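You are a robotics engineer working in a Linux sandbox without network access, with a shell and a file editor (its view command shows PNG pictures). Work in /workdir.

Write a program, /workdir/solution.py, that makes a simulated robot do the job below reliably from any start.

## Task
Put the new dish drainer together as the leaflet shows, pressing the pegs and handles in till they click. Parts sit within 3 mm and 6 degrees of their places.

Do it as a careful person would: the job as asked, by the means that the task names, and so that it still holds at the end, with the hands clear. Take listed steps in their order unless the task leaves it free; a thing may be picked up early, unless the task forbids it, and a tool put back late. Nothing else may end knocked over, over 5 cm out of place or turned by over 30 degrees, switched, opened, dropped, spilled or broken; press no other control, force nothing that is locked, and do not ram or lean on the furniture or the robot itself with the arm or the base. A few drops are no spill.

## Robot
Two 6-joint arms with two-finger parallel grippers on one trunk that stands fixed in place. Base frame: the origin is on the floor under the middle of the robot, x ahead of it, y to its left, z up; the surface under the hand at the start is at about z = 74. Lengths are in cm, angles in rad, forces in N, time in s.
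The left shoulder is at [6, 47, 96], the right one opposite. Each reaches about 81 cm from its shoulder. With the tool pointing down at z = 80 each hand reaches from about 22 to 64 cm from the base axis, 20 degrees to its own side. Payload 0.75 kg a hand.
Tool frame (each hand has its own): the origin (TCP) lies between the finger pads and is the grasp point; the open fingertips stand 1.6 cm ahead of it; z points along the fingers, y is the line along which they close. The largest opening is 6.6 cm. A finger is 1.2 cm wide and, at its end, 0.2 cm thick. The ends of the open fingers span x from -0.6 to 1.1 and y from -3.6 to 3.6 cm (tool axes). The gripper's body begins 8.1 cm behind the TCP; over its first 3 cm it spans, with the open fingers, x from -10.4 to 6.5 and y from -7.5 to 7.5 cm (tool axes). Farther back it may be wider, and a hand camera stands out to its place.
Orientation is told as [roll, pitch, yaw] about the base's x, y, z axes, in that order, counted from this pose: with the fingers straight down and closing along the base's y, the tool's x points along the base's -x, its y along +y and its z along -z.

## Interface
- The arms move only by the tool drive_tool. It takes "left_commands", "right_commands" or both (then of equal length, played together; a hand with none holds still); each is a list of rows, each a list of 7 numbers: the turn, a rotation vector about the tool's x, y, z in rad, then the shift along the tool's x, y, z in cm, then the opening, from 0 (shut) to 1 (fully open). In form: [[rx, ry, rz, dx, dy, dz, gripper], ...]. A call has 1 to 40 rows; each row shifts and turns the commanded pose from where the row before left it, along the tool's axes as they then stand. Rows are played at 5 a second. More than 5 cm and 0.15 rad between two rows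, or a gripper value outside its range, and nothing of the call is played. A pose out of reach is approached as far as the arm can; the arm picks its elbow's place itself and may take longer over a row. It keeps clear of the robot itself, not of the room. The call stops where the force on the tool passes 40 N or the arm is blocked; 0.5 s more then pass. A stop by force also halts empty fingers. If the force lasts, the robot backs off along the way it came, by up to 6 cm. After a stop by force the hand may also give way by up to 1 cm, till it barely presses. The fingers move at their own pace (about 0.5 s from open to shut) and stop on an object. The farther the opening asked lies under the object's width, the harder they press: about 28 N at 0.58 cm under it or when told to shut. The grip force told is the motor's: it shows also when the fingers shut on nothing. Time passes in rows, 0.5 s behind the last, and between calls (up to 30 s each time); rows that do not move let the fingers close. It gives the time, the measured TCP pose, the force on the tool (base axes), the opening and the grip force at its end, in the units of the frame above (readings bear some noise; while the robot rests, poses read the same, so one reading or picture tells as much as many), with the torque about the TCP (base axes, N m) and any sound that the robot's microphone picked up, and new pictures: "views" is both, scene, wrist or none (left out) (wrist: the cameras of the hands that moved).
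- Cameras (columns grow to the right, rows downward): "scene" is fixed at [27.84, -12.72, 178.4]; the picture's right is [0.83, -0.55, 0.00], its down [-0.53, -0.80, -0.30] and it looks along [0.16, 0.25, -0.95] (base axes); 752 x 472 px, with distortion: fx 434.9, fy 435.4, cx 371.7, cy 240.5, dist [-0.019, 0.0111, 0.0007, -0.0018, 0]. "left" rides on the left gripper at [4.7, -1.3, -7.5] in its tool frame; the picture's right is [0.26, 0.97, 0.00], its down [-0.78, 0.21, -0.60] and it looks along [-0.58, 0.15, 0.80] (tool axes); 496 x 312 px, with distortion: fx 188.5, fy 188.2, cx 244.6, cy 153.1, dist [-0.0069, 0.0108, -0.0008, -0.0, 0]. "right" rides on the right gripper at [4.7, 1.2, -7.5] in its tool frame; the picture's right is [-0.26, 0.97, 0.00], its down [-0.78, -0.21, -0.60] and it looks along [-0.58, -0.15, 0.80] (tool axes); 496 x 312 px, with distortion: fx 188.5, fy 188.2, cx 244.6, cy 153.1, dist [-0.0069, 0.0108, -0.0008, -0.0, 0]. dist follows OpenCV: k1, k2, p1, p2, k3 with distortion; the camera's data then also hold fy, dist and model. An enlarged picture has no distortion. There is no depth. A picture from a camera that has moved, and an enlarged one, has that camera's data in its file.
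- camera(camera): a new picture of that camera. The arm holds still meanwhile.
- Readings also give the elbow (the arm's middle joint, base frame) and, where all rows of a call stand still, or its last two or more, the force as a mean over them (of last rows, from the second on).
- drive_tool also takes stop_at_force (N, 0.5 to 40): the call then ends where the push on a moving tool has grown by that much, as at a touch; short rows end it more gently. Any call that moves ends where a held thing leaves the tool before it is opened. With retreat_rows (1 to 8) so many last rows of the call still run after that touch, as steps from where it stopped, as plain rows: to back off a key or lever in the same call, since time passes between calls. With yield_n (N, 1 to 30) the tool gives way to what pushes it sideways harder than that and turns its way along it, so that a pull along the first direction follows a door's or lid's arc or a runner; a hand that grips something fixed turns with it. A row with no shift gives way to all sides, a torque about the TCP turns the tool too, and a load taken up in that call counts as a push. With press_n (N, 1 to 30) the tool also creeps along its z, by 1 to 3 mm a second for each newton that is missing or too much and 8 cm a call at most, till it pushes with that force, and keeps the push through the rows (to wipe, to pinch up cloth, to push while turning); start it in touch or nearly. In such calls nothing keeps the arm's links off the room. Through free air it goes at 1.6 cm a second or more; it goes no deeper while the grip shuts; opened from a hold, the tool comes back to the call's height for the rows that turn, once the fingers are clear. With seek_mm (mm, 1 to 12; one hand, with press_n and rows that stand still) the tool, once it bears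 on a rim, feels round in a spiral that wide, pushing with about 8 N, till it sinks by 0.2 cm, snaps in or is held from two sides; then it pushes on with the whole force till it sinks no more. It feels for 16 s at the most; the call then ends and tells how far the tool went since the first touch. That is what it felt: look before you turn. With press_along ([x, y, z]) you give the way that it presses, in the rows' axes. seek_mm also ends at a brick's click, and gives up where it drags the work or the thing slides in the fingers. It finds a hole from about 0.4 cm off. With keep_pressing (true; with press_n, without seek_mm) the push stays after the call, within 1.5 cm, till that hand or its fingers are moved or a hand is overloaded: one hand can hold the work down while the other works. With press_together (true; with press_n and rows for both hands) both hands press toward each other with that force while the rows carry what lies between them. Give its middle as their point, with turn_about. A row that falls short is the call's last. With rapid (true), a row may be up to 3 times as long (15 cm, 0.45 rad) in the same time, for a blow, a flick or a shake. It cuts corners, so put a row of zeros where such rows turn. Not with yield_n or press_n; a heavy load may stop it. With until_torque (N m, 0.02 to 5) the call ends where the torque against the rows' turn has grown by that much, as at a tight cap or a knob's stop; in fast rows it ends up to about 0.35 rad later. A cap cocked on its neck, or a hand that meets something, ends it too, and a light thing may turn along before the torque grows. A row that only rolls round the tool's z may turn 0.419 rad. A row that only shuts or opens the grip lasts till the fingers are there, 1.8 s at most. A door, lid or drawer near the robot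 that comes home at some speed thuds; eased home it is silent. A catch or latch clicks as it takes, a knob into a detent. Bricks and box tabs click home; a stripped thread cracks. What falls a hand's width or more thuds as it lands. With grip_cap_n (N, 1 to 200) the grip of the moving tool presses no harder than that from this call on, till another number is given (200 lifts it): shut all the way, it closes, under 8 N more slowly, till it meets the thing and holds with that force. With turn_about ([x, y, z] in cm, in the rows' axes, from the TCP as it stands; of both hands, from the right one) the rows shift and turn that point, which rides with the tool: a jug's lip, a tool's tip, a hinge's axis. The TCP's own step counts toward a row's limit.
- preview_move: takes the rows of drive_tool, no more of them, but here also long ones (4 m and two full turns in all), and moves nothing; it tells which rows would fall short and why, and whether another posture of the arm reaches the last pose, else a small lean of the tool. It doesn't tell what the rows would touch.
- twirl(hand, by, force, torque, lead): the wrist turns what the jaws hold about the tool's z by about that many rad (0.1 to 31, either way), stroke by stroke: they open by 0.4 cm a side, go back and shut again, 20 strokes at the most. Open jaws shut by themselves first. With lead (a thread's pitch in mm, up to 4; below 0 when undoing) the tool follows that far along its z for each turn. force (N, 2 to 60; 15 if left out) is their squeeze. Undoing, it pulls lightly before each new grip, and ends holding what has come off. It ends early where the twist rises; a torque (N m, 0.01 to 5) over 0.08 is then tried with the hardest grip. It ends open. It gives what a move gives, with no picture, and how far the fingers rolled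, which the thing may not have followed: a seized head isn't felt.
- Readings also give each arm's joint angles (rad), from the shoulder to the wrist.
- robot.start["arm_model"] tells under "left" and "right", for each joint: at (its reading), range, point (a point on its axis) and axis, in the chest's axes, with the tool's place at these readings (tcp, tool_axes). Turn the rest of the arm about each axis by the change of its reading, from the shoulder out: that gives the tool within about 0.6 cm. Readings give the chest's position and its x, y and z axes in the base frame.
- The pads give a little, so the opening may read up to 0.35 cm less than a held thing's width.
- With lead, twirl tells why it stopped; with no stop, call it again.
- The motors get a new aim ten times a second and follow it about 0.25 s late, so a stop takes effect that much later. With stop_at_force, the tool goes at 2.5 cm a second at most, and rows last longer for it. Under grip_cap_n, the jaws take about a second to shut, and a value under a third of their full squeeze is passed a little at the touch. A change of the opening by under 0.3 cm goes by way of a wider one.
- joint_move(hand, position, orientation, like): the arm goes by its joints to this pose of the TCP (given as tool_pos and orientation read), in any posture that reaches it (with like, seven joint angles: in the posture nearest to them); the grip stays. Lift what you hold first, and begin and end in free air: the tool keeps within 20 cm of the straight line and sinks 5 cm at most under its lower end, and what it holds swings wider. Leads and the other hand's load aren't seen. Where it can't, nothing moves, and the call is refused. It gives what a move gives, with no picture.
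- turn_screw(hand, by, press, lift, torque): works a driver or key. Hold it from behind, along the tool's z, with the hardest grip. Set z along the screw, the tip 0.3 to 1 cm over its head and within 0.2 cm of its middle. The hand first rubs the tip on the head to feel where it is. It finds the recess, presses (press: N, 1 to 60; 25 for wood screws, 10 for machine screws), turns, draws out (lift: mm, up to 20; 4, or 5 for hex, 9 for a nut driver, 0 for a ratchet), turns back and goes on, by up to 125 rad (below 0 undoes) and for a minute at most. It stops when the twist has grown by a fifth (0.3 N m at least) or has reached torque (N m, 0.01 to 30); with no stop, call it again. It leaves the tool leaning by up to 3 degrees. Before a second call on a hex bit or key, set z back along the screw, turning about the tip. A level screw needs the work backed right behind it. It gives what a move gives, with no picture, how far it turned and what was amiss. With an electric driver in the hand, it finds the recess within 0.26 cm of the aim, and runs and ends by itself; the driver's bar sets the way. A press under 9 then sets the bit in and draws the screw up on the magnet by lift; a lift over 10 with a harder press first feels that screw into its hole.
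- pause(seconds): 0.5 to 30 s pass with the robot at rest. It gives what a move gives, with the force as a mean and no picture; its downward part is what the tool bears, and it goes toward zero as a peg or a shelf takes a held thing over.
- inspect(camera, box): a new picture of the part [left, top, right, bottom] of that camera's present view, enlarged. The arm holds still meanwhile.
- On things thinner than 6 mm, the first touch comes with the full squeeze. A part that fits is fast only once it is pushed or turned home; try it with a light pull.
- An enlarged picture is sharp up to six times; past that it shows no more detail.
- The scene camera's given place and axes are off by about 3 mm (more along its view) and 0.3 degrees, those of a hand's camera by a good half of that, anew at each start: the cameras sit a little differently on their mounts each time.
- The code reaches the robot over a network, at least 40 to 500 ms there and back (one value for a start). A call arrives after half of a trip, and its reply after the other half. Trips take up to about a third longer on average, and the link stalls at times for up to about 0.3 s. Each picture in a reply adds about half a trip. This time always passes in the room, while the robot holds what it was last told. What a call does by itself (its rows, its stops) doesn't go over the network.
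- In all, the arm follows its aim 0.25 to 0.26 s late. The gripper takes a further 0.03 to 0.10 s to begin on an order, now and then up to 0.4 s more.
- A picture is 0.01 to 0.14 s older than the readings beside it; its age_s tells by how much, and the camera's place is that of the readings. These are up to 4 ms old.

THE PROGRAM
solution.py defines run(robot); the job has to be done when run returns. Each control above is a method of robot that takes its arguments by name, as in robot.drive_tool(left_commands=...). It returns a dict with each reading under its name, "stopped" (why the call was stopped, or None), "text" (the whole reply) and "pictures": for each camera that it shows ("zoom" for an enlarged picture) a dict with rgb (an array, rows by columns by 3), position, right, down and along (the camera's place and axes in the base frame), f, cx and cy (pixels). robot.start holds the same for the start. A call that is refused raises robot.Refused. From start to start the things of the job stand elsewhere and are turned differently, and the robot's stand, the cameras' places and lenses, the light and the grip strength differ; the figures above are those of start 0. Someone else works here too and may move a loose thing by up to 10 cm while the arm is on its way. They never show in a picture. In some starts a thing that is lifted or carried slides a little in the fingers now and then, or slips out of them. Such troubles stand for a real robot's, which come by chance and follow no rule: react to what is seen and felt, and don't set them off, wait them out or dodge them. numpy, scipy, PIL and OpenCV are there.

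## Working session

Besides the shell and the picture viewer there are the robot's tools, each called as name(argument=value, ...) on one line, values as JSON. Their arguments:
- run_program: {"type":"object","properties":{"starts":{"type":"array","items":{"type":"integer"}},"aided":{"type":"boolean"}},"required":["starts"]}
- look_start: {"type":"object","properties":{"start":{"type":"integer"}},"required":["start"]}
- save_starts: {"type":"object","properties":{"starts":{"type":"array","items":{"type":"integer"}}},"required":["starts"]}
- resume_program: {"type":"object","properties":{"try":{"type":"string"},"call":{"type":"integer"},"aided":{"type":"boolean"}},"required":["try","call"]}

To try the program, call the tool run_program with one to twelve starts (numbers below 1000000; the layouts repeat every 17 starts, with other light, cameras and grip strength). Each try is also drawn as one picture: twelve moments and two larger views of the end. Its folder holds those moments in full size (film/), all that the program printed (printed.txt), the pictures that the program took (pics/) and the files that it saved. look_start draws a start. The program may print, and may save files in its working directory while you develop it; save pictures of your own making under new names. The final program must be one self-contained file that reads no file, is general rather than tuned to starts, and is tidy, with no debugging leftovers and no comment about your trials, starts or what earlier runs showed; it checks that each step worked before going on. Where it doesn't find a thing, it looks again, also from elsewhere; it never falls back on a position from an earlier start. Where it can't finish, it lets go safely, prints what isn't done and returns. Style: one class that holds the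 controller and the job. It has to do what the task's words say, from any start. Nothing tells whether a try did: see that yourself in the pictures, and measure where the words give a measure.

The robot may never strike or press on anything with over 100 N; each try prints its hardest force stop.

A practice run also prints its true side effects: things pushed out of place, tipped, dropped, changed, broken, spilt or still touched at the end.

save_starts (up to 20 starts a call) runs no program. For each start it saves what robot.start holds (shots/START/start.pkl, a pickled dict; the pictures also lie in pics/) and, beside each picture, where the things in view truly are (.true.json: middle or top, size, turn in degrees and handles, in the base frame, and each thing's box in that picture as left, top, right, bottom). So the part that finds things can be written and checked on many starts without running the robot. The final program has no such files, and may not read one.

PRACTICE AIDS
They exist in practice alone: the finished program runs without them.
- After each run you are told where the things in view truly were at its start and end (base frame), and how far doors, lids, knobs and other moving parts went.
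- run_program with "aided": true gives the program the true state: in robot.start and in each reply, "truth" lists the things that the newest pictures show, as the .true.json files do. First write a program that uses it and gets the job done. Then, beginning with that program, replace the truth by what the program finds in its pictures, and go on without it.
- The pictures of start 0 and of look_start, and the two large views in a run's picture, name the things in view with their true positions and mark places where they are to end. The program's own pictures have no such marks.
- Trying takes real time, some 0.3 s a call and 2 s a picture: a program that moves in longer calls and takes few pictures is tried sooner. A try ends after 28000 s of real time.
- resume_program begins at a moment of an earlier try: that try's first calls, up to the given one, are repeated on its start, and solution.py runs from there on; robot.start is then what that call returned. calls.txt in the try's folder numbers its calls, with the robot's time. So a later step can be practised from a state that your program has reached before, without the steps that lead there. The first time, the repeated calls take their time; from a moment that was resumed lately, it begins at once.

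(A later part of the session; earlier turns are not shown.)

```bash
cd /workdir && cat runs/048_start174/printed.txt | head -60; ls runs/048_start174; cat dev/ld.py; cat dev/z1.py
```

```text
the cup is not where it was
the left arm was stopped: stopped in row 1 (left hand): the held thing left the tool; the commanded pose is now the measured one
the low hoop has slipped out of the fingers
The drainer is put together.
calls.txt
film
film.png
pics
printed.txt
solution.py
import pickle,glob,sys,os
HERE=os.path.dirname(os.path.abspath(__file__))
exec(''.join(open(os.path.join(HERE,n)).read() for n in 'a_geom.py b_model.py c_vision.py d_arm.py e_survey.py e_zplan.py f_job.py'.split()))
np.set_printoptions(precision=2,suppress=True,linewidth=200)
def load(pat):
    P={}
    for f in sorted(glob.glob(pat+'/dump.pkl')):
        with open(f,'rb') as h:
            while True:
                try: r=pickle.load(h)
                except EOFError: break
                r['run']=f.split('/')[-2]; P.setdefault((r['run'],r['call']),[]).append(r)
    return P
def view_of(r):
    rgb=cv2.imdecode(r['png'],1); T=r['T']
    v=make_view(dict(rgb=rgb,right=T[:3,0],down=T[:3,1],along=T[:3,2],position=T[:3,3],f=r['f'],cx=r['centre'][0],cy=r['centre'][1]))
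    v.hidden=cv2.imdecode(r['hidden'],0); v.fingers=r['fingers']; v.tool=r['tool']; v.read=r['read']
    return v
def draw(v,fits,sc=2):
    im=cv2.resize(v.rgb.astype(np.uint8)[:,:,::-1],None,fx=sc,fy=sc,interpolation=cv2.INTER_CUBIC)
    for rows,E in fits:
        for p,nn,aa,b in zip(*match_edges(v,rows,E,2.5)):
            q=(p+0.5)*sc-0.5; t=nn[::-1]*[1,-1]*1.2
            cv2.line(im,tuple(np.rint((q-t)*8).astype(int)),tuple(np.rint((q+t)*8).astype(int)),(0,200,0) if b>0.2 and abs(aa)<1.2 else (255,0,255),1,cv2.LINE_AA,3)
    return im
def sheet(ims,cols):
    h=max(i.shape[0] for i in ims); w=max(i.shape[1] for i in ims); out=np.zeros((h*-(-len(ims)//cols),w*cols,3),np.uint8)
    for k,i in enumerate(ims): out[k//cols*h:k//cols*h+i.shape[0],k%cols*w:k%cols*w+i.shape[1]]=i
    return out
def label(im,s): cv2.putText(im,s,(3,im.shape[0]-6),0,0.45,(0,255,255),1,cv2.LINE_AA); return im
def held(P,kind): return {k:L for k,L in P.items() if L[0]['fingers'] and L[0]['args'][0][0][0]==kind}
import os,sys,json,re,glob,time
exec(open('/workdir/dev/ld.py').read().replace("HERE=os.path.dirname(os.path.abspath(__file__))","HERE='/workdir/dev'"))
def pic(f):
    j=json.load(open(f[:-4]+'.json')); j['rgb']=cv2.imread(f)[:,:,::-1]; return j
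cases=[]
for d in sorted(glob.glob('runs/04[47]_start*')):
    calls=[int(l.split()[0]) for l in open(d+'/calls.txt') if 'inspect' in l]
    if any('camera' in l for l in open(d+'/calls.txt').read().splitlines()[:-3]): continue
    Z=sorted(glob.glob(d+'/pics/*_zoom.png')); file=dict(zip(calls,Z))
    hand=None; skew={h:np.zeros(6) for h in SHOULDER}; cups=[]; E={}; first=False
    for l in open(d+'/log.txt'):
        w=l.split(); nums=lambda s:[float(x) for x in re.findall(r'-?\d+\.?\d*',s)]
        if len(w)<2: continue
        if w[1]=='mount': E[w[2]]=nums(l[l.index('['):])
        if w[1]=='FIT': hand='left' if ') left' in l else 'right'; first=True
        if w[1]=='ASIDE': hand=w[2]; first=True
        if w[1]=='PLAN' and w[3].startswith('('): hand=w[3][1:]
        if w[1:3]==['survey','cup']: v=nums(l[l.index('['):]); cups.append(flat(*v[:3],math.radians(v[3])))
        if w[1]=='hand':
            s=np.array(nums(l[l.index('['):l.index(']')])); s[3:]=np.radians(s[3:])
            if first and w[2]=='cup': cases.append((d,int(w[0].split('/')[1]),file[int(w[0].split('/')[1])],hand,skew[hand].copy(),cups[-2:],E[hand],float(w[3]),s))
            first=False
            if float(w[3])>0.45: skew[hand]=s
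def setup(c):
    d,n,f,hand,sk,cups,E,sc,s=c
    v=make_view(pic(f)); st=make_view(pic(d+f'/pics/000_{hand}.png'))
    sg=1 if hand=='right' else -1
    M=np.eye(4); M[:3,:3]=Rotation.from_matrix(np.column_stack([[-.26*sg,.97,0],[-.78,-.21*sg,-.6],[-.58,-.15*sg,.8]])).as_matrix(); M[:3,3]=4.7,1.25*sg,-7.5
    v.read=v.T@inverse(M); turn=flat(0,0,0,bearing(hand,v.read))[:3,:3]
    v.tool=moved(v.read,(sk.reshape(2,3)@turn.T).ravel()); v.T=v.tool@inverse(pose(E))@M
    hide_fingers(v,v.tool,6.6)
    P=min(cups,key=lambda T:math.dist(T[:2,3],v.tool[:2,3]))
    return v,[('cup',P,0.8)],turn
if __name__=='__main__':
  for c in cases:
    v,things,turn=setup(c); out=[]
    turns = grid(span(0.14, 0.014), span(0.14, 0.014), span(0.12, 0.03))
    first=(ROUGHLY_KNOWN, np.hstack([np.cross(turns, v.tool[:3, 3] - v.T[:3, 3]), turns]), 4); best=-1
    for k in range(3):
        if k==0: search=first
        elif k==1: search=(FAIRLY_KNOWN, np.random.default_rng(0).normal(size=(5000, 6)) * FAIRLY_KNOWN, 3)
        else:
            st=np.random.default_rng(0).normal(size=(20000,6))*[.5,.5,.6,.04,.04,.04]
            top=carry(things[0][1],(0,0,7)); st[:,:3]+=np.cross(st[:,3:],v.tool[:3,3]-top)
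            search=([1,1,1,.05,.05,.06],st,4)
        t=time.time(); E,score=register(v,things,(),pose(v.tool[:3,3]),*search)
        if score>best+0.05: v.tool,v.T,best=inverse(E)@v.tool,inverse(E)@v.T,score
        s=(step_between(v.read,v.tool).reshape(2,3)@turn).ravel(); s[3:]=np.degrees(s[3:])
        out.append('%.2f %s'%(score,s if k else ''))
    print(c[0][5:],c[1],'log %.2f'%c[7],'prior z %.2f'%c[4][2],*out,'%.1fs'%(time.time()-t))
```

```bash
cd /workdir && sed -n 1,58p dev/f_job.py && sed -n 225,310p dev/f_job.py && sed -n 425,792p dev/f_job.py
```

```text
# ---------------------------------------------------------------- the job

WRIST_BOX = [90, 0, 406, 199]
# The empty hand comes over a thing with its TCP at this height.
HOVER_Z = TABLE_Z + 14.2
# A leaning hand stands back by this much times its lean to have the socket in view from high up.
STAND_BACK = 14.0
# From these places, on its own side, a hand looks for what the scene camera does not show.
LOOKOUTS = [(24, 44), (24, 16), (40, 30)]
# How far a view may correct the hand's pose (shift, turn): after a long way, after a short one, and to rule out a near miss and a far one.
ROUGHLY_KNOWN = [1.0, 1.0, 0.15, 0.05, 0.05, 0.06]
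NEARLY_KNOWN = [0.08, 0.08, 0.04, 0.004, 0.004, 0.006]
FAIRLY_KNOWN = [0.25, 0.25, 0.25, 0.012, 0.012, 0.02]
HARDLY_KNOWN = [0.5, 0.5, 0.6, 0.04, 0.04, 0.04]
SCATTER = np.random.default_rng(0).normal(size=(20000, 6))
# The ways in which a held part may lie (along it, across it, up): how far it may be off, and the steps to try.
GRIPPED = [0.12, 0.12, 0.1, 0.03, 0.015, 0.015], np.zeros((1, 6))
CAUGHT = [0.2, 0.2, 0.2, 0.06, 0.06, 0.06], np.zeros((1, 6))
SLIDING = [0.01, 0.12, 0.5, 0.04, 0.004, 0.008], grid([0], [0], np.arange(-1.9, 0.5, 0.1), span(0.06, 0.03), [0], [0])
SWINGING = [0.01, 0.12, 0.03, 0.06, 0.12, 0.008], grid([0], [0], [0], span(0.12, 0.03), span(0.24, 0.02), [0])
# The same for a part that has been let go in its socket.
LEANING = [0.1, 0.1, 0.1, 0.06, 0.06, 0.03], grid([0], [0], [0], span(0.08, 0.02), span(0.08, 0.02), [0])
RAISED = [0.5, 0.5, 0.6, 0.08, 0.08, 0.03], grid(span(0.4, 0.4), [0], [0.3, 0.6, 1.2], span(0.12, 0.06), span(0.12, 0.06), [0])
# The same for a fallen part (across the line of sight, along it): as the scene camera has placed it, and as a hand's camera has.
GLIMPSED = [0.3, 0.3, 1.5, 0.3, 0.3, 0.06], grid(span(0.4, 0.4), span(0.4, 0.4), np.arange(-1.5, 3, 0.3), span(0.3, 0.15), span(0.3, 0.15), [0])
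SIGHTED = [0.5, 0.5, 0.5, 0.08, 0.08, 0.08], grid(span(1.5, 0.15), span(1.5, 0.15), span(1, 0.5), [0], [0], span(0.1, 0.05))
# Where a part's foot is slid over the rim of its socket: first across the part, then round a spiral.
SEARCH = [(0, 0), (0, 0.22), (0, -0.22)] + [((0.22 + 0.018 * k) * math.sin(k), -(0.22 + 0.018 * k) * math.cos(k)) for k in range(1, 16)]
# How many of these points are tried. A handle would swing in the fingers, so it is lifted and set down anew instead.
FEELS = dict(tall=3, low=3, cup=len(SEARCH), handle=1, peg=len(SEARCH))
# Where there is no other room to turn the base, it may push a tray this far from where that first stood.
NUDGE = 2.4
# How far the hand may lead the base that it drags (shift, turn).
MOST_LEAD = np.array([3.5, 3.5, 0, 0, 0, 0.35])
# So often a part that stands askew is taken hold of again, and one that has fallen is picked up.
REPAIRS, RESCUES = 4, 10
NAMES = dict(tall="tall hoop", low="low hoop", cup="cup", handle="handle", peg="peg", base="base", hoop_tray="hoops' tray", peg_tray="pegs' tray")


def new_part(kind, host, at):
    """What is kept track of for a part."""
    return SimpleNamespace(
        kind=kind, home=(host, at),
        host=host, at=at,                     # the dish or hand that has it (None: the table) and its pose there
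        astray=False, spots=[],               # whether it has fallen and is in no proper place yet; where it was put down since
        seat=None, goal=None,                 # its seat, and its pose there on the base
        clicked=False, sure=False,            # whether its catch has taken, and whether it was seen to sit right
        hand=None, grasp=None, usual=True,    # the last grasp, and whether that is fit to seat it
        source=None, gripped=None,            # where it was taken up, and how it first lay in the fingers
        touched=False,                        # whether it has met anything since
        misses=0, unseen=0, rounds=0, repairs=0, rescues=0, tried={hand: np.zeros(len(PINCHES[kind][1])) for hand in SHOULDER})


class DrainerJob:
    """Puts the drainer together. A step that does not work out raises RuntimeError."""


    # ------------------------------------------------------------ seeing

    def held(self, hand):
        return next((part for part in self.parts if part.host == hand), None)

    def place_of(self, part):
        if part.host in SHOULDER:
            return self.tool(part.host) @ part.at
        return self.dishes[part.host] @ part.at if part.host else part.at

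    def standing(self, *but):
        """The parts (kind, pose) that stand on the table or in a dish."""
        return [(p.kind, self.place_of(p)) for p in self.parts if p.host not in SHOULDER and p.at is not None and not any(p is q for q in but)]

    def contents(self, host):
        return [(p.kind, p.at) for p in self.parts if p.host == host]

    def group(self, host):
        return [(host, self.dishes[host], -1)] + [(p.kind, self.place_of(p), 1.15) for p in self.parts if p.host == host]

    def look(self, camera, box=None):
        rows, columns, _ = self.robot.start["pictures"][camera]["rgb"].shape
        box = np.clip(box or [0, 0, columns, rows], 0, [columns, rows] * 2).astype(int).tolist()
        return make_view(self.listen(self.robot.inspect(camera=camera, box=box))["pictures"]["zoom"])

    def scene_zoom(self, point, half):
        return self.look("scene", box_round(make_view(self.robot.start["pictures"]["scene"]), point, half))

    def scene_view(self):
        view = self.look("scene")
        for hand in SHOULDER:
            hide_arm(view, hand, self.read(hand), self.state[hand + "_elbow"])
        return view

    def find_mount(self, hand):
        """Finds where the hand's camera truly sits from where it sees the open fingers."""
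        arm, view = self.arms[hand], self.look(hand)
        view.T = arm.told_mount
        steps = grid(span(0.5, 0.1), span(0.5, 0.1), span(0.7, 0.1), [0], [0], [0])
        E, score = register(view, [("fingers", np.eye(4), -9)], (), pose(view.T[:3, 3]), [0.2, 0.2, 0.3, 0.003, 0.003, 0.003], steps, 2)
        self.note("mount", hand, score, E[:3, 3])
        if score > 0.55:
            arm.mount = inverse(E) @ view.T

    def wrist_view(self, hand, box=WRIST_BOX):
        """A view of the hand's camera, in which a held part has been located."""
        arm, part, opening = self.arms[hand], self.held(hand), self.state[hand + "_opening"]
        view = self.look(hand, box)
        view.read = view.T @ inverse(arm.told_mount)
        view.tool = self.skewed(hand, view.read)
        view.T = view.tool @ arm.mount
        if part:
            self.check_grip(hand)
            view.fingers = arm.mount, opening
            self.locate_held(view, part)
            view.fingers = None
            view.hidden |= grown(silhouette(view, part.kind, view.tool @ part.at), 2)
        hide_fingers(view, view.tool, opening)
        return view

    def look_out(self, hand, frame):
        """Holds the empty hand wide open at the origin of this level frame."""
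        self.rise(hand)
        self.arms[hand].opening = FULL_OPENING
        self.travel(hand, frame @ TOOL_DOWN)

    def look_round(self, hand, missing=()):
        """The whole view of the hand's camera, set right by such dishes as it shows."""
        view = self.wrist_view(hand, None)
        things = [thing for name in self.dishes if name not in missing for thing in self.group(name)]
        if things:
            self.orient(hand, view, things, True)
        return view

    def table_views(self, missing=()):
        """Views of the table: first with the arms aside, then with each free hand held high."""
        for hand in SHOULDER:
            self.park(hand)
        yield self.scene_view()
        for hand, (x, y) in [(hand, spot) for spot in LOOKOUTS for hand in ("right", "left") if not self.held(hand)]:
            self.look_out(hand, flat(x, math.copysign(y, SHOULDER[hand][1]), 101))
            yield self.scene_view()
            yield self.look_round(hand, missing)

    def survey(self):
        self.look_out(hand, flat(*SHOULDER[hand], bearing(hand, pose(point))) @ pose((far, 0, 0)))
        return self.wrist_view(hand, box_round(self.look_round(hand), point, 9))

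    def locate_held(self, view, part):
        """Finds how the part lies in the fingers.

        The first view, taken before it is lifted, shows how it was gripped. From there it may slide
        down on its way; and once it has touched something, it may have swung about the pads.
        """
        P = view.tool @ (part.at if part.gripped is None else part.gripped)
        frame, along = view.tool @ pose(PINCH), unit(np.cross(view.tool[:3, 1], P[:3, 2]))
        frame[:3, :3] = np.column_stack([along, np.cross(P[:3, 2], along), P[:3, 2]])
        ways = [CAUGHT if part.astray else GRIPPED] if part.gripped is None else [SLIDING, SWINGING][: 1 + part.touched]
        things, fits = [(part.kind, P, TABLE_Z + MOUTH_Z - P[2, 3] - 0.3)], []
        for spread, steps in ways:
            steps = steps[steps[:, 2] > GRIP[part.kind][0] - TALL[part.kind] - 1]
            fits.append(register(view, things, (), frame, spread, steps_in(frame, steps), 3))
        self.note("held", *[x for E, score in fits for x in (score, step_between(np.eye(4), inverse(frame) @ E @ frame))])
        E, score = max(fits, key=lambda fit: fit[1])
        if score > 0.3:
            part.at = inverse(view.tool) @ E @ P
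        if part.gripped is None or part.touched:
            part.gripped = part.at
        part.unseen = 0 if score > 0.2 else part.unseen + 1
        if part.unseen > 1 and part.usual and not part.clicked:
            part.usual = False
            raise RuntimeError(f"it cannot be seen how the {NAMES[part.kind]} lies in the fingers")

    def orient(self, hand, view, things, wide):
        """Finds how the hand truly stands from where its view shows these things; tells whether they were seen there."""
        told, best = (view.tool, view.T), -1
        turns = grid(span(0.14, 0.014), span(0.14, 0.014), span(0.12, 0.03))
        first = (ROUGHLY_KNOWN, np.hstack([np.cross(turns, view.tool[:3, 3] - view.T[:3, 3]), turns]), 4) if wide else (NEARLY_KNOWN,)
        for search in [first, (FAIRLY_KNOWN, SCATTER[:5000] * FAIRLY_KNOWN, 3), (HARDLY_KNOWN, SCATTER * HARDLY_KNOWN, 4)][: 2 + wide]:
            E, score = register(view, things, (), pose(view.tool[:3, 3]), *search)
            if score > best + 0.05:
                view.tool, view.T, best = inverse(E) @ view.tool, inverse(E) @ view.T, score
            if best > 0.72:
                break
        skew = step_between(view.read, view.tool).reshape(2, 3) @ flat(0, 0, 0, bearing(hand, view.read))[:3, :3]
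        self.note("hand", things[0][0], best, skew.ravel(), view=view)
        if best < (0.45 if wide and not self.troubles else 0.33) or np.linalg.norm(skew[0]) > 3.5 or np.linalg.norm(skew[1]) > 0.28:
            view.tool, view.T = told
            return False
        self.arms[hand].skew = skew.ravel()
        return True

    def sight(self, hand, things, wide=False):
        """A view of the hand's camera, by which the hand has been set right against these things."""
        view = self.wrist_view(hand)
        if not self.orient(hand, view, things, wide):
            raise RuntimeError(f"the {NAMES[things[0][0]]} is not where it was")
        return view

    # ------------------------------------------------------------ handling

    def lose(self, part):
        """Notes that a part is no longer where it was, unless its catch holds it."""
        part.misses, part.sure = 0, False
        if part.clicked:
            part.host, part.at, part.astray = "base", part.goal, False
        else:
            part.host, part.at, part.astray = None, None if part.host in SHOULDER else self.place_of(part), True

    def check_grip(self, hand):
        part = self.held(hand)
        if part and self.state[hand + "_opening"] < GRIP[part.kind][1] / 2:
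            self.lose(part)
            raise RuntimeError(f"the {NAMES[part.kind]} has slipped out of the fingers")

    def hover(self, hand, T, things):
        """Brings the empty hand high over T and sets it right by the sight of these things; gives that pose."""
        high = self.aloft(hand, T)
        self.travel(hand, high)
        self.sight(hand, things, wide=True)
        return high

    def come_over(self, hand, T, things, opening, height):
        """Brings the open hand to this height over T by the sight of these things; gives the last view."""
        self.rise(hand)
        self.arms[hand].opening = opening
        self.go(hand, self.hover(hand, T, things), lifted(T, height), pace=1.6, learn=0.5)
        return self.sight(hand, things)

    def gape(self, part, host):
        return GRIP[part.kind][3 if host == "base" else 2]

    def grasp(self, hand, part, G):
        """Shuts the hand on the part, with the tool at G in the part's frame."""
        kind, P, opening = part.kind, self.place_of(part), self.gape(part, part.host)
        clear = TALL[kind] - GRIP[kind][0] + 1.3
        part.misses += 1
        view = self.come_over(hand, P @ G, self.group(part.host) if part.host else [(kind, P, 0.8)], opening, clear + 1.4)
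        if part.host:
            E, score = register(view, [(kind, P, 1.15)], (), P, [0.1, 0.1, 0.02, 0.02, 0.02, 0.02])
            self.note("part", score, step_between(P, E @ P))
            if score < 0.3:
                raise RuntimeError(f"the {NAMES[kind]} is not where it should stand")
            P = E @ P
        self.settle(hand, lifted(P @ G, clear + 0.8), within=0.3)
        self.settle(hand, P @ G)
        part.usual = True
        self.shut_on(hand, part, P, G)

    def shut_on(self, hand, part, P, G):
        """Shuts the fingers on the part that lies at P, and looks how they hold it."""
        at, opening = inverse(self.tool(hand)) @ P, self.arms[hand].opening
        try:
            width = self.set_opening(hand, 0)
            self.note("grip", width, self.state[hand + "_grip_force"])
            if abs(width - GRIP[part.kind][1]) > 0.4:
                raise RuntimeError(f"the fingers missed the {NAMES[part.kind]}")
        except RuntimeError:
            self.set_opening(hand, opening)
            raise
        at[1, 3] -= carry(at @ G, PINCH)[1]
        if part.host != "base":
            part.source, part.goal, part.rounds = P, None, 0
        part.host, part.hand, part.at, part.grasp = hand, hand, at, G
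        part.gripped, part.touched, part.misses, part.unseen = None, False, 0, 0
        self.wrist_view(hand, None if part.astray else WRIST_BOX)

    def aim(self, part, place, height, aside=(0, 0)):
        """The tool's pose that holds the part so high over the place, and so far aside in the place's axes."""
        return lifted(place @ pose((*aside, 0)), height) @ inverse(part.at)

    def offset(self, part, place):
        """How the part lies off the place, in the place's axes."""
        return step_between(np.eye(4), inverse(place) @ self.place_of(part))

    def seen_offset(self, hand, part, host, place):
        self.sight(hand, self.group(host))
        self.note("seen", self.offset(part, place), self.truth(part, place))
        return self.offset(part, place)

    def insert(self, hand, part, host, place):
        """Brings the held part over the dish's socket at this place, and sets it in."""
        if np.linalg.norm(self.offset(part, place)[:3]) > 2:
            high = self.aim(part, place, CARRY)
            self.travel(hand, lifted(high, 0, -STAND_BACK * high[:2, 2]))
            self.sight(hand, self.group(host), wide=True)
            self.go(hand, self.aim(part, place, CARRY), self.aim(part, place, 3.0), pace=1.5, learn=0.5)
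        for attempt in range(8 if FEELS[part.kind] == 1 else 4):
            if self.offset(part, place)[2] < 2:
                self.relax(hand)
                self.go(hand, lifted(self.tool(hand), 2.8 - self.offset(part, place)[2]), pace=0.5)
            middle = 0.6 * np.array(SEARCH[max(0, attempt - 1)]) if FEELS[part.kind] == 1 else np.array([0.2 * wrap(attempt, 3), 0])
            self.sight(hand, self.group(host))
            for _ in range(2):
                self.settle(hand, self.aim(part, place, 1.75, middle), part.at[:3, 3], 0.12)
                here = self.seen_offset(hand, part, host, place)
                if math.dist(here[:2], middle) < 0.15 and here[2] > 1.4:
                    break
            self.note("over", attempt, self.offset(part, place), self.truth(part, place))
            if self.feel_in(hand, part, host, place, middle):
                self.note("RESULT", part.kind, attempt)
                return
        raise RuntimeError(f"the {NAMES[part.kind]} does not go in")

    def feel_in(self, hand, part, host, place, middle):
        """Lowers the part and slides it over the socket's rim till it sinks in; tells whether it then stands in the socket."""
        drift, level = np.zeros(2), None
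        self.go(hand, self.aim(part, place, 0.8, middle), pace=0.3)
        part.touched = True
        self.note("down", self.offset(part, place), self.truth(part, place))
        for aside in middle + SEARCH[:FEELS[part.kind]]:
            for _ in range(3):
                sunk = self.bear(hand, 3, self.aim(part, place, 0, aside - drift))
                here = self.offset(part, place)
                self.note("touch", aside, here, self.truth(part, place))
                if sunk < 0.1 or here[2] < 0.7:
                    break
            if part.kind in ARCHES and not part.clicked:
                here = self.seen_offset(hand, part, host, place)
            if not part.clicked and math.hypot(*here[:2]) > 1.5:
                return False
            if level is None:
                level = math.inf if part.kind in CLICKING else max(0.8, here[2] - 0.3)
            if part.clicked or here[2] < level or self.one_end_in(part, here):
                if self.press_home(hand, part, host, place, aside):
                    return True
                here = self.offset(part, place)
                level = here[2] - 0.25
            if np.abs(here[3:5]).max() > 0.1 or math.hypot(*here[:2]) > 0.9:
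                return False
            drift = np.clip(drift + 0.5 * (here[:2] - aside), -0.3, 0.3)
        return False

    def one_end_in(self, part, here):
        """Whether the bar of a part at this offset dips into the socket with one end, while the other lies on the socket's end."""
        return part.kind in ARCHES and 0.3 < here[2] < 1.1 and 0.04 < abs(here[4]) < 0.2 and here[0] * here[4] < 0

    def rock_in(self, hand, part, place, here):
        """Slides such a part till its low end meets the socket's wall and sets it level there; tells where it then lies."""
        side = np.sign(here[4])
        self.bear(hand, 2, lifted(self.tool(hand), 0, place[:2, 0] * (0.55 * side - here[0])))
        self.note("slid", self.offset(part, place), self.truth(part, place))
        self.go(hand, self.aim(part, place, 0.3, (0.45 * side, 0)), pace=0.25)
        self.note("rocked", self.offset(part, place), self.truth(part, place))
        return 0.2 * side, 0

    def press_home(self, hand, part, host, place, aside=(0, 0)):
        """Presses the part down till it clicks or is seen on the socket's floor; tells whether it stands in the socket."""
        clicks, here = part.kind in CLICKING and host == "base", self.offset(part, place)
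        part.touched = True
        for force in (6, 9, 12, 15, 18) if clicks else (4, 6, 8):
            if self.ease(hand, part, place):
                return True
            if self.one_end_in(part, here):
                aside = self.rock_in(hand, part, place, here)
            elif not clicks and here[2] > 0.2:
                self.go(hand, self.aim(part, place, max(-0.1, here[2] - 0.6), aside), pace=0.25)
            self.bear(hand, force, self.aim(part, place, 0, aside))
            self.note("push", force, self.offset(part, place), self.truth(part, place))
            if not part.clicked and (part.kind != "peg" or force > 9):
                here = self.seen_offset(hand, part, host, place)
                astray = here[2] > 0.9 or abs(here[3]) > 0.12 or math.hypot(*here[:2]) > 0.9
                if (not clicks and here[2] < 0.3) or (astray and not self.one_end_in(part, here)):
                    break
        if clicks and not part.clicked and here[2] < 0.2:
            self.tug(hand, part, place)
        return self.ease(hand, part, place) or self.stands_in(part, place)

    def tug(self, hand, part, place):
        """Tries a part that has come down without a sound with a light pull: if its catch has taken, the base comes along."""
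        part.clicked = True
        self.relax(hand)
        self.go(hand, lifted(self.tool(hand), 0.8), pace=0.2)
        steps = grid([0], [0], np.arange(0, 1, 0.1), [0], [0], [0])
        E, score = register(self.wrist_view(hand), self.group("base"), (), place, [0.2, 0.2, 1.0, 0.03, 0.03, 0.02], steps)
        self.note("TUG", part.kind, part.clicked, score, self.offset(part, place), self.offset(part, E @ place), self.truth(part, place))
        part.clicked = part.clicked and score > 0.4 and self.offset(part, E @ place)[2] < 0.3
        self.go(hand, self.aim(part, place, 0), pace=0.2)

    def stands_in(self, part, place):
        """Whether the part is so deep in the socket at this place that it would stand alone."""
        return part.clicked or (np.abs(self.offset(part, place)[:3]) < (1.5, 0.4, 0.75)).all()

    def ease(self, hand, part, place):
        """Sets a part that has clicked upright under a light push; tells whether its catch holds."""
        for _ in range(2):
            if part.clicked:
                self.bear(hand, 3, self.aim(part, place, 0))
                self.note("eased", self.offset(part, place), self.truth(part, place))
        return part.clicked

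    def stand(self, hand, part, place):
        """Lowers the held part till it rests at this place."""
        self.travel(hand, self.aloft(hand, self.aim(part, place, 0)))
        if part.astray:
            self.look_round(hand)
        else:
            self.wrist_view(hand)
        self.go(hand, self.aloft(hand, self.aim(part, place, 0)), self.aim(part, place, 2.5), pace=1.5, learn=0.7)
        self.settle(hand, self.aim(part, place, 1.5), part.at[:3, 3], 0.4)
        self.go(hand, self.aim(part, place, 0.3), pace=0.4)
        self.lower(hand, self.aim(part, place, 0), TABLE_Z + 1)
        self.note("stood", self.offset(part, place))

    def put(self, hand, part, host, place):
        """Puts the held part at this place, in a dish or on the table, and lets go of it."""
        if host:
            self.insert(hand, part, host, place)
            self.let_go(hand, part, host, inverse(self.dishes[host]) @ place)
        else:
            self.stand(hand, part, place)
            T = self.place_of(part)
            self.let_go(hand, part, None, moved(place, step_between(place, T) * [1, 1, 0, 0, 0, 1]))

    def let_go(self, hand, part, host, at):
        """Opens the hand and takes it clear. Fingers that have come from the side go back the same way."""
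        self.relax(hand)
        self.set_opening(hand, GRIP[part.kind][1] + 1.2 if part.astray and not host else self.gape(part, host))
        part.host, part.at, part.astray = host, at, part.astray and not host
        if part.astray:
            self.go(hand, self.tool(hand) @ pose((0, 0, -2.5 - GRIP[part.kind][1] / 2)), pace=0.4)
        self.rise(hand)

    def sits(self, hand, part):
        """Looks whether the part that was let go stands in its socket as it should; if not, notes how it stands."""
        place, T = self.dishes["base"] @ part.goal, self.tool(hand)
        self.go(hand, lifted(T, 0, -STAND_BACK * T[:2, 2]), pace=1.6, learn=0.5)
        view, things, top = self.sight(hand, self.group("base")), [(part.kind, place, 1.15)], place @ pose(GRIP[part.kind][0] * UP)
        E, score = register(view, things, (), place, LEANING[0], steps_in(place, LEANING[1]))
        raised, raised_score = register(view, things, (), top, RAISED[0], steps_in(place, RAISED[1]))
        found = (raised if raised_score > score + 0.15 else E) @ place
        self.note("CHECK", part.kind, score, step_between(np.eye(4), inverse(place) @ found), raised_score, self.truth(part, place), view=view)
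        part.sure = (max(score, raised_score) > 0.3 and found[2, 3] - place[2, 3] < 0.35 and tilt_of(found) < (0.05 if part.kind == "peg" else 0.07)
                     and (part.clicked or part.kind not in CLICKING))
        part.at = part.goal if part.sure else inverse(self.dishes["base"]) @ found
        return part.sure

    def grasp_costs(self, hand, part, tools, opening):
        others = self.standing(part)
        return self.effort(hand, tools, CARRY) + crowding(tools, opening, balls_of(others)) + screening(tools, others)

    def choose(self, part, places):
        """The cheapest way to take the part to the place given for each hand: its cost, the hand, the grasp and its style."""
        (poses, styles), options = GRASPS[part.kind], []
        for hand, place in places.items():
            picks = self.grasp_costs(hand, part, self.place_of(part) @ poses, self.gape(part, part.host))
            totals = styles + part.tried[hand][:len(styles)] + picks.min(1) + self.grasp_costs(hand, part, place @ poses, GRIP[part.kind][3]).min(1)
            style = np.argmin(totals)
            options.append((totals[style], hand, poses[style, np.argmin(picks[style])], style))
        return min(options, key=lambda option: option[0])

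    def best_turn(self, hand, part, place):
        """The cost of bringing the held part to the place, and the turn of the place that suits the hand best."""
        places = place @ SYMMETRIES[part.kind]
        costs = self.grasp_costs(hand, part, places @ inverse(part.at), GRIP[part.kind][3])
        return costs.min(), places[np.argmin(costs)]

    def fit(self, seat, part):
        """Fetches this part, or any of the right kind, and seats it."""
        places = dict.fromkeys(SHOULDER, self.dishes["base"] @ seat_pose(seat))
        parts = [part] if part else [p for p in self.parts if p.kind == seat[0] and p.host in HOLDERS]
        cost, hand, G, style, part = min([(*self.choose(p, places), p) for p in parts], key=lambda option: option[0])
        self.note("FIT", seat, hand, cost, tilt_of(G @ TOOL_DOWN))
        if cost > 12:
            raise RuntimeError(f"the {NAMES[part.kind]} cannot be taken to its seat")
        part.seat = seat
        part.tried[hand][style] += 0.7
        self.grasp(hand, part, G)
        self.deliver(hand, part)

    def proper_places(self, part):
        """The dishes, and the places in them, where the part belongs: its seat, if it has been given one that is still free, and its holder."""
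        seats = [("base", seat_pose(part.seat))] if part.seat and part.seat not in self.filled else []
        return [(host, self.dishes[host] @ at) for host, at in seats + [part.home] if host]

    def deliver(self, hand, part):
        """Seats the held part. Where the seat is out of reach or has failed twice, the part goes back to its holder, or else onto free ground."""
        part.rounds += 1
        for host, place in self.proper_places(part):
            cost, place = self.best_turn(hand, part, place)
            if part.usual and cost < 14 and part.rounds <= (2 if host == "base" else 4):
                self.note("DELIVER", part.kind, host, cost)
                part.goal = inverse(self.dishes[host]) @ place if host == "base" else None
                self.put(hand, part, host, place)
                if host == "base":
                    self.troubles = self.drags = 0
                    self.confirm(part)
                return
        self.set_down(hand, part)

    def confirm(self, part):
        """Makes sure that a part on the base sits right. If not, it is pressed home where it stands, or by turns set in anew."""
        hand, place = part.hand, self.dishes["base"] @ part.goal
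        while not self.sits(hand, part) and part.repairs < REPAIRS:
            part.repairs += 1
            self.grasp(hand, part, part.grasp)
            high = self.offset(part, place)[2] > 0.35 and not part.clicked
            if (high and part.repairs % 2 == 0) or (not self.press_home(hand, part, "base", place) and high):
                self.insert(hand, part, "base", place)
            self.let_go(hand, part, "base", part.goal)

    def revisit(self, part):
        """Comes back to a part on the base that is not known to sit right."""
        place = self.dishes["base"] @ part.goal
        part.repairs += 1
        part.hand, part.grasp = self.choose(part, dict.fromkeys(SHOULDER, place))[1:3]
        self.note("REVISIT", part.kind, part.hand)
        if self.effort(part.hand, np.array([place @ part.grasp]), CARRY)[0] < 12:
            self.rise(part.hand)
            self.arms[part.hand].opening = self.gape(part, "base")
            self.hover(part.hand, place @ part.grasp, self.group("base"))
            self.confirm(part)
```

```bash
cd /workdir && sed -n 1040,1108p dev/f_job.py; sed -n 205,260p runs/048_start174/calls.txt | cut -c1-220; ls runs/048_start174/pics | grep png | tr '\n' ' '
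```

```text
                    self.set_aside(cup, course[k:])
            self.drag(move.hand, move.hold, move.path)
            self.drags += 1
            return

    def advance(self):
        """Looks the table over and goes on with the job."""
        for hand in SHOULDER:
            self.leave_seated(hand)
            self.park(hand)
            self.check_grip(hand)
        for part in self.parts:
            if part.misses > 1:
                self.lose(part)
        self.survey()
        loaded = [(hand, self.held(hand)) for hand in SHOULDER if self.held(hand)]
        if loaded:
            self.deliver(*loaded[0])
        elif self.due_strays():
            self.rescue(min(self.due_strays(), key=lambda part: part.rescues))
        else:
            for part in self.doubtful():
                self.revisit(part)
            if len(self.filled) < len(SEATS):
                self.follow(self.plan())

    def doubtful(self):
        return [part for part in self.parts if part.host == "base" and not part.sure and part.repairs < REPAIRS]

    def leave_seated(self, hand):
        """Lets go of a part that stands in its socket, for a pull on it could lift the base."""
        part = self.held(hand)
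        if part and part.goal is not None and self.stands_in(part, self.dishes["base"] @ part.goal):
            self.let_go(hand, part, "base", part.goal)

    def withdraw(self, hand):
        """Puts down what the hand still holds, and takes the hand clear."""
        self.leave_seated(hand)
        self.check_grip(hand)
        if self.held(hand):
            self.set_down(hand, self.held(hand))
        self.park(hand)

    def attempt(self, step, *arguments):
        """Tells whether the step worked out."""
        try:
            step(*arguments)
            return True
        except (RuntimeError, self.robot.Refused) as trouble:
            print(trouble)
            self.note("TROUBLE", str(trouble))
            self.troubles += 1
            return False

    def run(self):
        for hand in SHOULDER:
            self.attempt(self.find_mount, hand)
        while (len(self.filled) < len(SEATS) or self.doubtful()) and self.troubles < 6:
            self.attempt(self.advance)
        for hand in sorted(SHOULDER, key=lambda hand: not self.held(hand)):
            if not self.attempt(self.withdraw, hand):
                self.attempt(self.withdraw, hand)
        undone = [f"a {NAMES[part.kind]} does not sit in its socket" for part in self.parts if not part.sure]
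        print("Not done: " + "; ".join(undone) if undone else "The drainer is put together.")
        self.note("END", len(self.filled), self.verdict())


def run(robot):
    DrainerJob(robot).run()
205 398.2 s inspect
206 400.5 s drive_tool
207 402.5 s drive_tool
208 402.8 s inspect
209 404.5 s drive_tool
210 405.9 s drive_tool
211 408.9 s drive_tool
212 410.5 s drive_tool
213 410.8 s inspect
214 414.9 s drive_tool
215 415.2 s inspect
216 418.0 s drive_tool
217 418.3 s inspect
218 420.7 s drive_tool
219 423.1 s drive_tool
220 424.7 s drive_tool
221 424.9 s inspect
222 428.4 s drive_tool
223 432.2 s drive_tool
224 432.5 s inspect
225 436.0 s drive_tool
226 436.2 s inspect
227 439.0 s drive_tool
228 441.2 s drive_tool
229 441.4 s inspect
230 443.7 s drive_tool
231 445.5 s drive_tool
232 445.8 s inspect
233 447.9 s drive_tool
234 449.7 s drive_tool
235 449.9 s inspect
236 451.6 s drive_tool
237 453.2 s drive_tool
238 456.2 s drive_tool
239 458.0 s drive_tool
240 458.2 s inspect
241 464.0 s drive_tool
242 471.4 s drive_tool
243 471.7 s inspect
244 473.6 s drive_tool
245 473.9 s inspect
246 476.2 s drive_tool
247 479.0 s drive_tool
248 480.8 s drive_tool
249 481.0 s inspect
250 484.6 s drive_tool
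251 491.1 s drive_tool
252 491.4 s inspect
253 495.8 s drive_tool
254 496.1 s inspect
255 498.5 s drive_tool
256 500.7 s drive_tool
257 500.9 s inspect
258 503.2 s drive_tool
259 505.4 s drive_tool
260 507.8 s drive_tool
000_left.png 000_right.png 000_scene.png 001_zoom.png 002_zoom.png 007_zoom.png 008_zoom.png 009_zoom.png 012_zoom.png 015_zoom.png 016_zoom.png 017_zoom.png 020_zoom.png 022_zoom.png 027_zoom.png 032_zoom.png 050_zoom.png 052_zoom.png 059_zoom.png 061_zoom.png 063_zoom.png 066_zoom.png 068_zoom.png 071_zoom.png 077_zoom.png 078_zoom.png 080_zoom.png 083_zoom.png 085_zoom.png 092_zoom.png 096_zoom.png 098_zoom.png 100_zoom.png 104_zoom.png 107_zoom.png 113_zoom.png 115_zoom.png 118_zoom.png 122_zoom.png 126_zoom.png 128_zoom.png 133_zoom.png 137_zoom.png 141_zoom.png 146_zoom.png 149_zoom.png 151_zoom.png 155_zoom.png 159_zoom.png 161_zoom.png 164_zoom.png 168_zoom.png 170_zoom.png 175_zoom.png 179_zoom.png 181_zoom.png 185_zoom.png 189_zoom.png 191_zoom.png 195_zoom.png 200_zoom.png 201_zoom.png 202_zoom.png 203_zoom.png 204_zoom.png 207_zoom.png 208_zoom.png 210_zoom.png 212_zoom.png 215_zoom.png 218_zoom.png 222_zoom.png 225_zoom.png 227_zoom.png 233_zoom.png 236_zoom.png 239_zoom.png 243_zoom.png 246_zoom.png 251_zoom.png 253_zoom.png 256_zoom.png 260_zoom.png 263_zoom.png 265_zoom.png 269_zoom.png 272_zoom.png 275_zoom.png 280_zoom.png 284_zoom.png 286_zoom.png 290_zoom.png 293_zoom.png 295_zoom.png 299_zoom.png 303_zoom.png 308_zoom.png 310_zoom.png 312_zoom.png 318_zoom.png 321_zoom.png 323_zoom.png 325_zoom.png 331_zoom.png 336_zoom.png 338_zoom.png 340_zoom.png 344_zoom.png 348_zoom.png 350_zoom.png 355_zoom.png 360_zoom.png 365_zoom.png 373_zoom.png 376_zoom.png 379_zoom.png 384_zoom.png 386_zoom.png 388_zoom.png 390_zoom.png 392_zoom.png 394_zoom.png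 397_zoom.png 403_zoom.png 405_zoom.png 407_zoom.png 411_zoom.png 415_zoom.png 417_zoom.png 419_zoom.png 422_zoom.png 430_zoom.png 434_zoom.png 436_zoom.png 441_zoom.png 443_zoom.png 448_zoom.png 450_zoom.png 453_zoom.png 458_zoom.png 461_zoom.png 463_zoom.png 465_zoom.png 477_zoom.png 480_zoom.png 482_zoom.png 487_zoom.png 490_zoom.png 492_zoom.png 495_zoom.png 508_zoom.png 510_zoom.png 512_zoom.png 517_zoom.png 520_zoom.png 522_zoom.png 528_zoom.png 540_zoom.png 542_zoom.png 544_zoom.png 550_zoom.png 553_zoom.png 556_zoom.png 559_zoom.png 571_zoom.png 
```

```bash
cd /workdir && cat dev/c_vision.py | sed -n 1,260p
```

```text
# ---------------------------------------------------------------- pictures


def make_view(picture):
    """An undistorted picture with its camera's pose and the channels in which edges are sought."""
    T = np.eye(4)
    T[:3, :3] = Rotation.from_matrix(np.column_stack([picture[k] for k in ("right", "down", "along")])).as_matrix()
    T[:3, 3] = picture["position"]
    rgb = picture["rgb"].astype(np.float32)
    r, g, b = cv2.split(rgb)
    channels = [np.log(0.4 * g + 0.6 * b + 30),
                1.5 * np.clip((r - g) / (r + g + 20), 0.1, 0.6),
                1.5 * np.clip((g - r) / (r + g + 20), 0.0, 0.5),
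                np.log(r + 30),
                4 * np.log(b + 200) - 2 * np.log(r + 200),
                2 * np.log(r + 30) - 1.2 * np.log(b + 30)]
    return SimpleNamespace(T=T, f=picture["f"], centre=np.array([picture["cx"], picture["cy"]]), rgb=rgb,
                           channels=channels, slopes={}, fits=[], hidden=np.zeros(r.shape, np.uint8), fingers=None)


def slopes(view, blur):
    """Gradients (channel, row, column, 2) of the view at this blur, scaled to the height of a step."""
    if blur not in view.slopes:
        soft = [cv2.GaussianBlur(c, (0, 0), blur) for c in view.channels]
        gain = 2.5 * math.hypot(blur, 0.9) / 8
        view.slopes[blur] = np.stack([np.dstack([cv2.Sobel(c, -1, 1, 0), cv2.Sobel(c, -1, 0, 1)]) for c in soft]) * gain
    return view.slopes[blur]


def project(view, points):
    """Pixels and depths of points."""
    q = (np.asarray(points, float) - view.T[:3, 3]) @ view.T[:3, :3]
    depth = np.maximum(q[..., 2], 0.5)
    return view.centre + view.f * q[..., :2] / depth[..., None], depth


def box_round(view, point, half):
    """The part of the view that reaches so far round the point."""
    middle, depth = project(view, point)
    middle = np.clip(middle, 0, view.hidden.shape[::-1])
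    return [*(middle - half * view.f / depth), *(middle + half * view.f / depth)]


def lookup(image, pixels, outside=0):
    """The image's values at the nearest pixels."""
    x, y = np.rint(np.clip(pixels, -1, 9999)).astype(int).T
    inside = (x >= 0) & (y >= 0) & (x < image.shape[1]) & (y < image.shape[0])
    return np.where(inside, image[np.where(inside, y, 0), np.where(inside, x, 0)], outside).T


def paint_hull(mask, pixels):
    corners = np.rint(np.clip(pixels, -8000, 8000) * 8).astype(np.int32)
    cv2.fillConvexPoly(mask, cv2.convexHull(corners), 1, shift=3)


def silhouette(view, kind, T, whole=True):
    """The pixels that the thing covers, or its rods alone."""
    mask = np.zeros_like(view.hidden)
    form = SHAPES[kind]
    for corners in form.blocks * whole:
        pixels, depth = project(view, carry(T, corners))
        if depth.min() > 1:
            paint_hull(mask, pixels)
    if len(form.rods):
        centres = carry(T, form.rods[:, :3])
        across = unit(np.cross(centres - view.T[:3, 3], view.T[:3, 1]))
        other = unit(np.cross(across, centres - view.T[:3, 3]))
        angles = np.arange(12)[:, None, None] * math.pi / 6
        pixels, depth = project(view, centres + form.rods[:, 6:7] * (np.cos(angles) * across + np.sin(angles) * other))
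        for k in np.flatnonzero(depth.min(axis=0) > 1):
            paint_hull(mask, pixels[:, k])
    return mask


def grown(mask, pixels):
    size = 2 * max(1, round(pixels)) + 1
    return cv2.dilate(mask, np.ones((size, size), np.uint8))


def edges_of(view, kind, T, hidden=None, above=-1.0):
    """The edges that a thing at T shows in the view: point, tangent, way to the brighter side (own axes), channel."""
    form = SHAPES[kind]
    eye = carry(inverse(T), view.T[:3, 3])
    e = form.edges
    sight = unit(eye - e[:, :3])
    first, second = (e[:, 6:9] * sight).sum(1) > 0.06, (e[:, 9:12] * sight).sum(1) > 0.06
    both, outline = first & second, (first != second) & (e[:, 20] > 0)
    contrast = np.where(both, e[:, 18] - e[:, 19], np.where(e[:, 21] >= 0, 1, np.where(first, e[:, 18], e[:, 19]) - FLOOR))
    side = np.where(first[:, None], e[:, 12:15], e[:, 15:18]) * np.sign(contrast)[:, None]
    channel = np.where(both, e[:, 22], np.maximum(e[:, 21], LIGHT))
    rows = [np.column_stack([e[:, :6], side, channel, outline])[(both | outline) & (contrast != 0)]]
    r = form.rods
    sight = unit(eye - r[:, :3])
    across = np.cross(r[:, 3:6], sight)
    slant = np.linalg.norm(across, axis=1)
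    sides = [(r[slant > 0.12], sign * unit(across[slant > 0.12])) for sign in (-1, 1)]
    for k in np.flatnonzero((slant[1:-1] < np.minimum(slant[:-2], slant[2:]) - 1e-4) & (slant[1:-1] < 0.14)) + 1:
        sides.append((r[[k] * 24], unit(np.cross(ring(1, 1, 1, 0.26)[1], sight[k]))))
    for centres, out in sides:
        along = unit(np.cross(out, eye - centres[:, :3]))
        rows.append(np.column_stack([centres[:, :3] + centres[:, 6:7] * out, along, -out, centres[:, 7], np.ones(len(out))]))
    rows = np.vstack(rows)
    pixels, normals, depth = edge_pixels(view, rows, T)
    covered = view.hidden if hidden is None else view.hidden | hidden
    keep = (lookup(covered, pixels + 3 * normals, 1) == 0) & (lookup(covered, pixels - 3 * normals, 1) == 0)
    keep &= (depth > 2) & (rows[:, 2] > above)
    if form.blocks:
        keep &= (rows[:, 10] == 0) | (lookup(silhouette(view, kind, T, kind != "handle"), pixels - 2.5 * normals) == 0)
    rows = rows[keep]
    if view.fingers:
        mount, opening = view.fingers
        rays = mount[:3, 3] + np.linspace(0.25, 0.97, 30)[:, None, None] * (carry(mount @ inverse(view.T) @ T, rows[:, :3]) - mount[:3, 3])
        rows = rows[hand_gaps(rays, opening + 0.24 * (1.6 - rays[..., 2]))[:2].min(axis=(0, 1)) > 0]
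    if len(form.boxes):
        ray = eye - rows[:, None, :3]
        ray[np.abs(ray) < 1e-6] = 1e-6
        a, b = (form.boxes[:, :3] + 0.04 - rows[:, None, :3]) / ray, (form.boxes[:, 3:] - 0.04 - rows[:, None, :3]) / ray
        enter, leave = np.minimum(a, b).max(2), np.maximum(a, b).min(2)
        rows = rows[~((enter < leave) & (enter > 0)).any(1)]
    return rows


def edge_pixels(view, rows, T):
    """Pixels of the edges, their normals in the picture (toward the brighter side) and their depths."""
    points = carry(T, rows[:, :3])
    pixels, depth = project(view, points)
    along = project(view, points + 0.02 * rows[:, 3:6] @ T[:3, :3].T)[0] - pixels
    side = project(view, points + 0.02 * rows[:, 6:9] @ T[:3, :3].T)[0] - pixels
    normals = unit(along[:, ::-1] * [1, -1])
    return pixels, normals * np.where((normals * side).sum(1) < 0, -1, 1)[:, None], depth


def match_edges(view, rows, T, reach):
    """For each edge: its pixel, its normal, the way along that to the best edge in the picture, and that one's weight."""
    pixels, normals, _ = edge_pixels(view, rows, T)
    blur = 2.0 if reach > 7 else 1.0
    ways = np.arange(-math.ceil(reach) - 1, math.ceil(reach) + 2)
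    probes = (pixels[:, None] + ways[None, :, None] * normals[:, None]).astype(np.float32)
    found = np.zeros(probes.shape, np.float32)
    for channel in np.unique(rows[:, 9]).astype(int):
        mine = rows[:, 9] == channel
        found[mine] = cv2.remap(slopes(view, blur)[channel], probes[mine], None, cv2.INTER_LINEAR)
    rise = (found * normals[:, None]).sum(2)
    rise = np.where(rows[:, 9:10] == PALE, np.abs(rise), rise)
    straight = rise > 0.88 * np.linalg.norm(found, axis=2)
    left, mid, right = rise[:, :-2], rise[:, 1:-1], rise[:, 2:]
    worth = np.clip((mid - 0.03) / 0.12, 0, 1) * straight[:, 1:-1] * (mid >= left) * (mid > right)
    best = np.argmax(worth * np.sqrt(np.clip(mid, 0, 0.6)) * np.exp(-(ways[1:-1] / reach) ** 2), axis=1)
    k = np.arange(len(rows)), best
    fine = 0.5 * (left[k] - right[k]) / np.minimum(left[k] - 2 * mid[k] + right[k], -1e-6)
    return pixels, normals, ways[1:-1][best] + np.clip(fine, -0.5, 0.5), worth[k]


def edge_rates(view, rows, T, normals, pivot):
    """How far each edge moves along its normal for a shift, and a turn about the pivot (outer axes)."""
    points = carry(T, rows[:, :3])
    pixels, depth = project(view, points)
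    slant = ((pixels - view.centre) * normals).sum(1) / view.f
    rate = np.column_stack([normals, -slant]) @ view.T[:3, :3].T * (view.f / depth)[:, None]
    return np.hstack([rate, np.cross(points - pivot, rate)])


def refine(view, rows, T, prior, spread, reaches):
    """Moves T till its edges lie on the picture's. prior: the expected pose's frame (T's own at that pose, pivot) and spread."""
    expected, frame = prior
    axes = np.kron(np.eye(2), frame[:3, :3])
    stiffness = axes @ np.diag(1 / np.square(spread)) @ axes.T
    offset = inverse(expected) @ frame
    for reach in reaches:
        _, normals, way, weight = match_edges(view, rows, T, reach)
        here = T @ offset
        rates, gone = edge_rates(view, rows, T, normals, here[:3, 3]), step_between(frame, here)
        step, scale = np.zeros(6), max(0.7, reach / 4)
        for soft in (2.0, 1.4, 1.0, 1.0):
            w = weight / (1 + ((way - rates @ step) / (soft * scale)) ** 2) ** 2 / (2.5 * scale) ** 2
            step = np.linalg.solve(rates.T * w @ rates + stiffness, rates.T * w @ way - stiffness @ gone)
        T = moved(here, step) @ inverse(offset)
    return pose(T[:3, 3], turn_of(T))


def agreement(view, rows, T):
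    """The share of the edges that the picture shows in their places."""
    if len(rows) < 12:
        return 0.0
    _, _, way, weight = match_edges(view, rows, T, 2.5)
    return float(np.mean(np.sqrt(weight) * np.exp(-(way / 1.5) ** 2)))


def hide_fingers(view, tool, opening):
    """Marks the pixels of a hand's view that its own fingers cover."""
    wedge = [(x, y, z) for z, xs, ys in ((1.65, (-0.4, 0.9), (0, 0.3)), (-4.4, (-2.6, 2.7), (0, 2.2))) for x in xs for y in ys]
    root = [(x, y, z) for z, xs in ((-4.0, (-3.0, 2.5)), (-5.0, (-3.0, 2.9)), (-6.6, (-3.0, 2.3))) for x in xs for y in (0, 4.4)]
    for side in (-1, 1):
        for corners in (wedge, root):
            paint_hull(view.hidden, project(view, carry(tool, (np.array(corners) + [0, opening / 2, 0]) * [1, side, 1]))[0])
    view.hidden = grown(view.hidden, 2)


def grid(*axes):
    return np.stack(np.meshgrid(*axes, indexing="ij"), -1).reshape(-1, len(axes))


def span(reach, step):
    count = math.floor(reach / step + 0.5)
    return np.arange(-count, count + 1) * step


def likely_steps(view, rows, T, pivot, steps, slack, count):
    """Those few of the steps (shift, turn about the pivot) that best lay the edges within slack pixels of the picture's."""
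    rows = rows[np.random.default_rng(0).permutation(len(rows))[:260]]
    _, normals, _ = edge_pixels(view, rows, T)
    sectors = np.rint(np.arctan2(normals[:, 1], normals[:, 0]) * 8 / math.pi).astype(int) % 16
    kinds, index = np.unique(rows[:, 9].astype(int) * 16 + sectors, return_inverse=True)
    maps = []
    for kind in kinds:
        slope = slopes(view, 1.3)[kind // 16]
        rise = slope @ np.float32([math.cos(kind * math.pi / 8), math.sin(kind * math.pi / 8)])
        rise = np.abs(rise) if kind // 16 == PALE else rise
        fit = np.clip((rise - 0.04) / 0.2, 0, 1) * (rise > 0.92 * cv2.magnitude(slope[..., 0].copy(), slope[..., 1].copy()))
        fit = cv2.GaussianBlur(cv2.dilate(fit, np.ones((2 * slack - 1,) * 2, np.uint8)), (0, 0), slack / 2)
        fit -= 0.7 * cv2.blur(fit, (10 * slack + 1,) * 2)
        maps.append(cv2.copyMakeBorder(np.where(view.hidden > 0, np.float32(0), fit), 1, 1, 1, 1, cv2.BORDER_CONSTANT, value=0))
    maps, arms, scores = np.array(maps), (carry(T, rows[:, :3]) - pivot).astype(np.float32), []
    for chunk in np.array_split(steps, len(steps) // 1500 + 1):
        turns = (view.T[:3, :3].T @ Rotation.from_rotvec(chunk[:, 3:]).as_matrix()).astype(np.float32)
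        q = turns @ arms.T + ((pivot + chunk[:, :3] - view.T[:3, 3]) @ view.T[:3, :3]).astype(np.float32)[:, :, None]
        scale = view.f / np.maximum(q[:, 2], 0.5)
        x = np.clip(q[:, 0] * scale + view.centre[0] + 1.5, 0, maps.shape[2] - 1).astype(np.int32)
        y = np.clip(q[:, 1] * scale + view.centre[1] + 1.5, 0, maps.shape[1] - 1).astype(np.int32)
        scores.append(maps[index, y, x].mean(1))
    scores, best = np.concatenate(scores), []
    middle = arms[:: max(1, len(arms) // 6)]
    places = steps[:, None, :3] + np.cross(steps[:, None, 3:], middle)
    apart = 4 * slack * np.linalg.norm(middle.mean(0) + pivot - view.T[:3, 3]) / view.f
    for _ in range(count):
        k = int(np.argmax(scores))
        best.append(steps[k])
        scores[np.linalg.norm(places - places[k], axis=2).max(1) < apart] = -9
    return best


def about(pivot, step):
    """The motion that turns about the pivot and shifts, as a pose."""
    return pose(pivot + step[:3], step[3:]) @ pose(-pivot)


def scene_edges(view, things, others=()):
    """The edges of several things (kind, pose, height above which it shows) in the base frame, as far as nothing hides them."""
    eye, rows = view.T[:3, 3], []
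    covers = [(np.linalg.norm(T[:3, 3] - eye), silhouette(view, kind, T)) for kind, T, _ in [*things, *others]]
    for k, (kind, T, above) in enumerate(things):
        hidden = np.zeros_like(view.hidden)
        for j, (far, cover) in enumerate(covers):
            if j != k and (far < covers[k][0] or not SHAPES[kind].blocks):
                hidden |= cover
        mine = edges_of(view, kind, T, hidden, above)
        mine[:, :9] = (mine[:, :9].reshape(-1, 3) @ T[:3, :3].T).reshape(-1, 9)
        mine[:, :3] += T[:3, 3]
        rows.append(mine)
    return np.vstack(rows)
```

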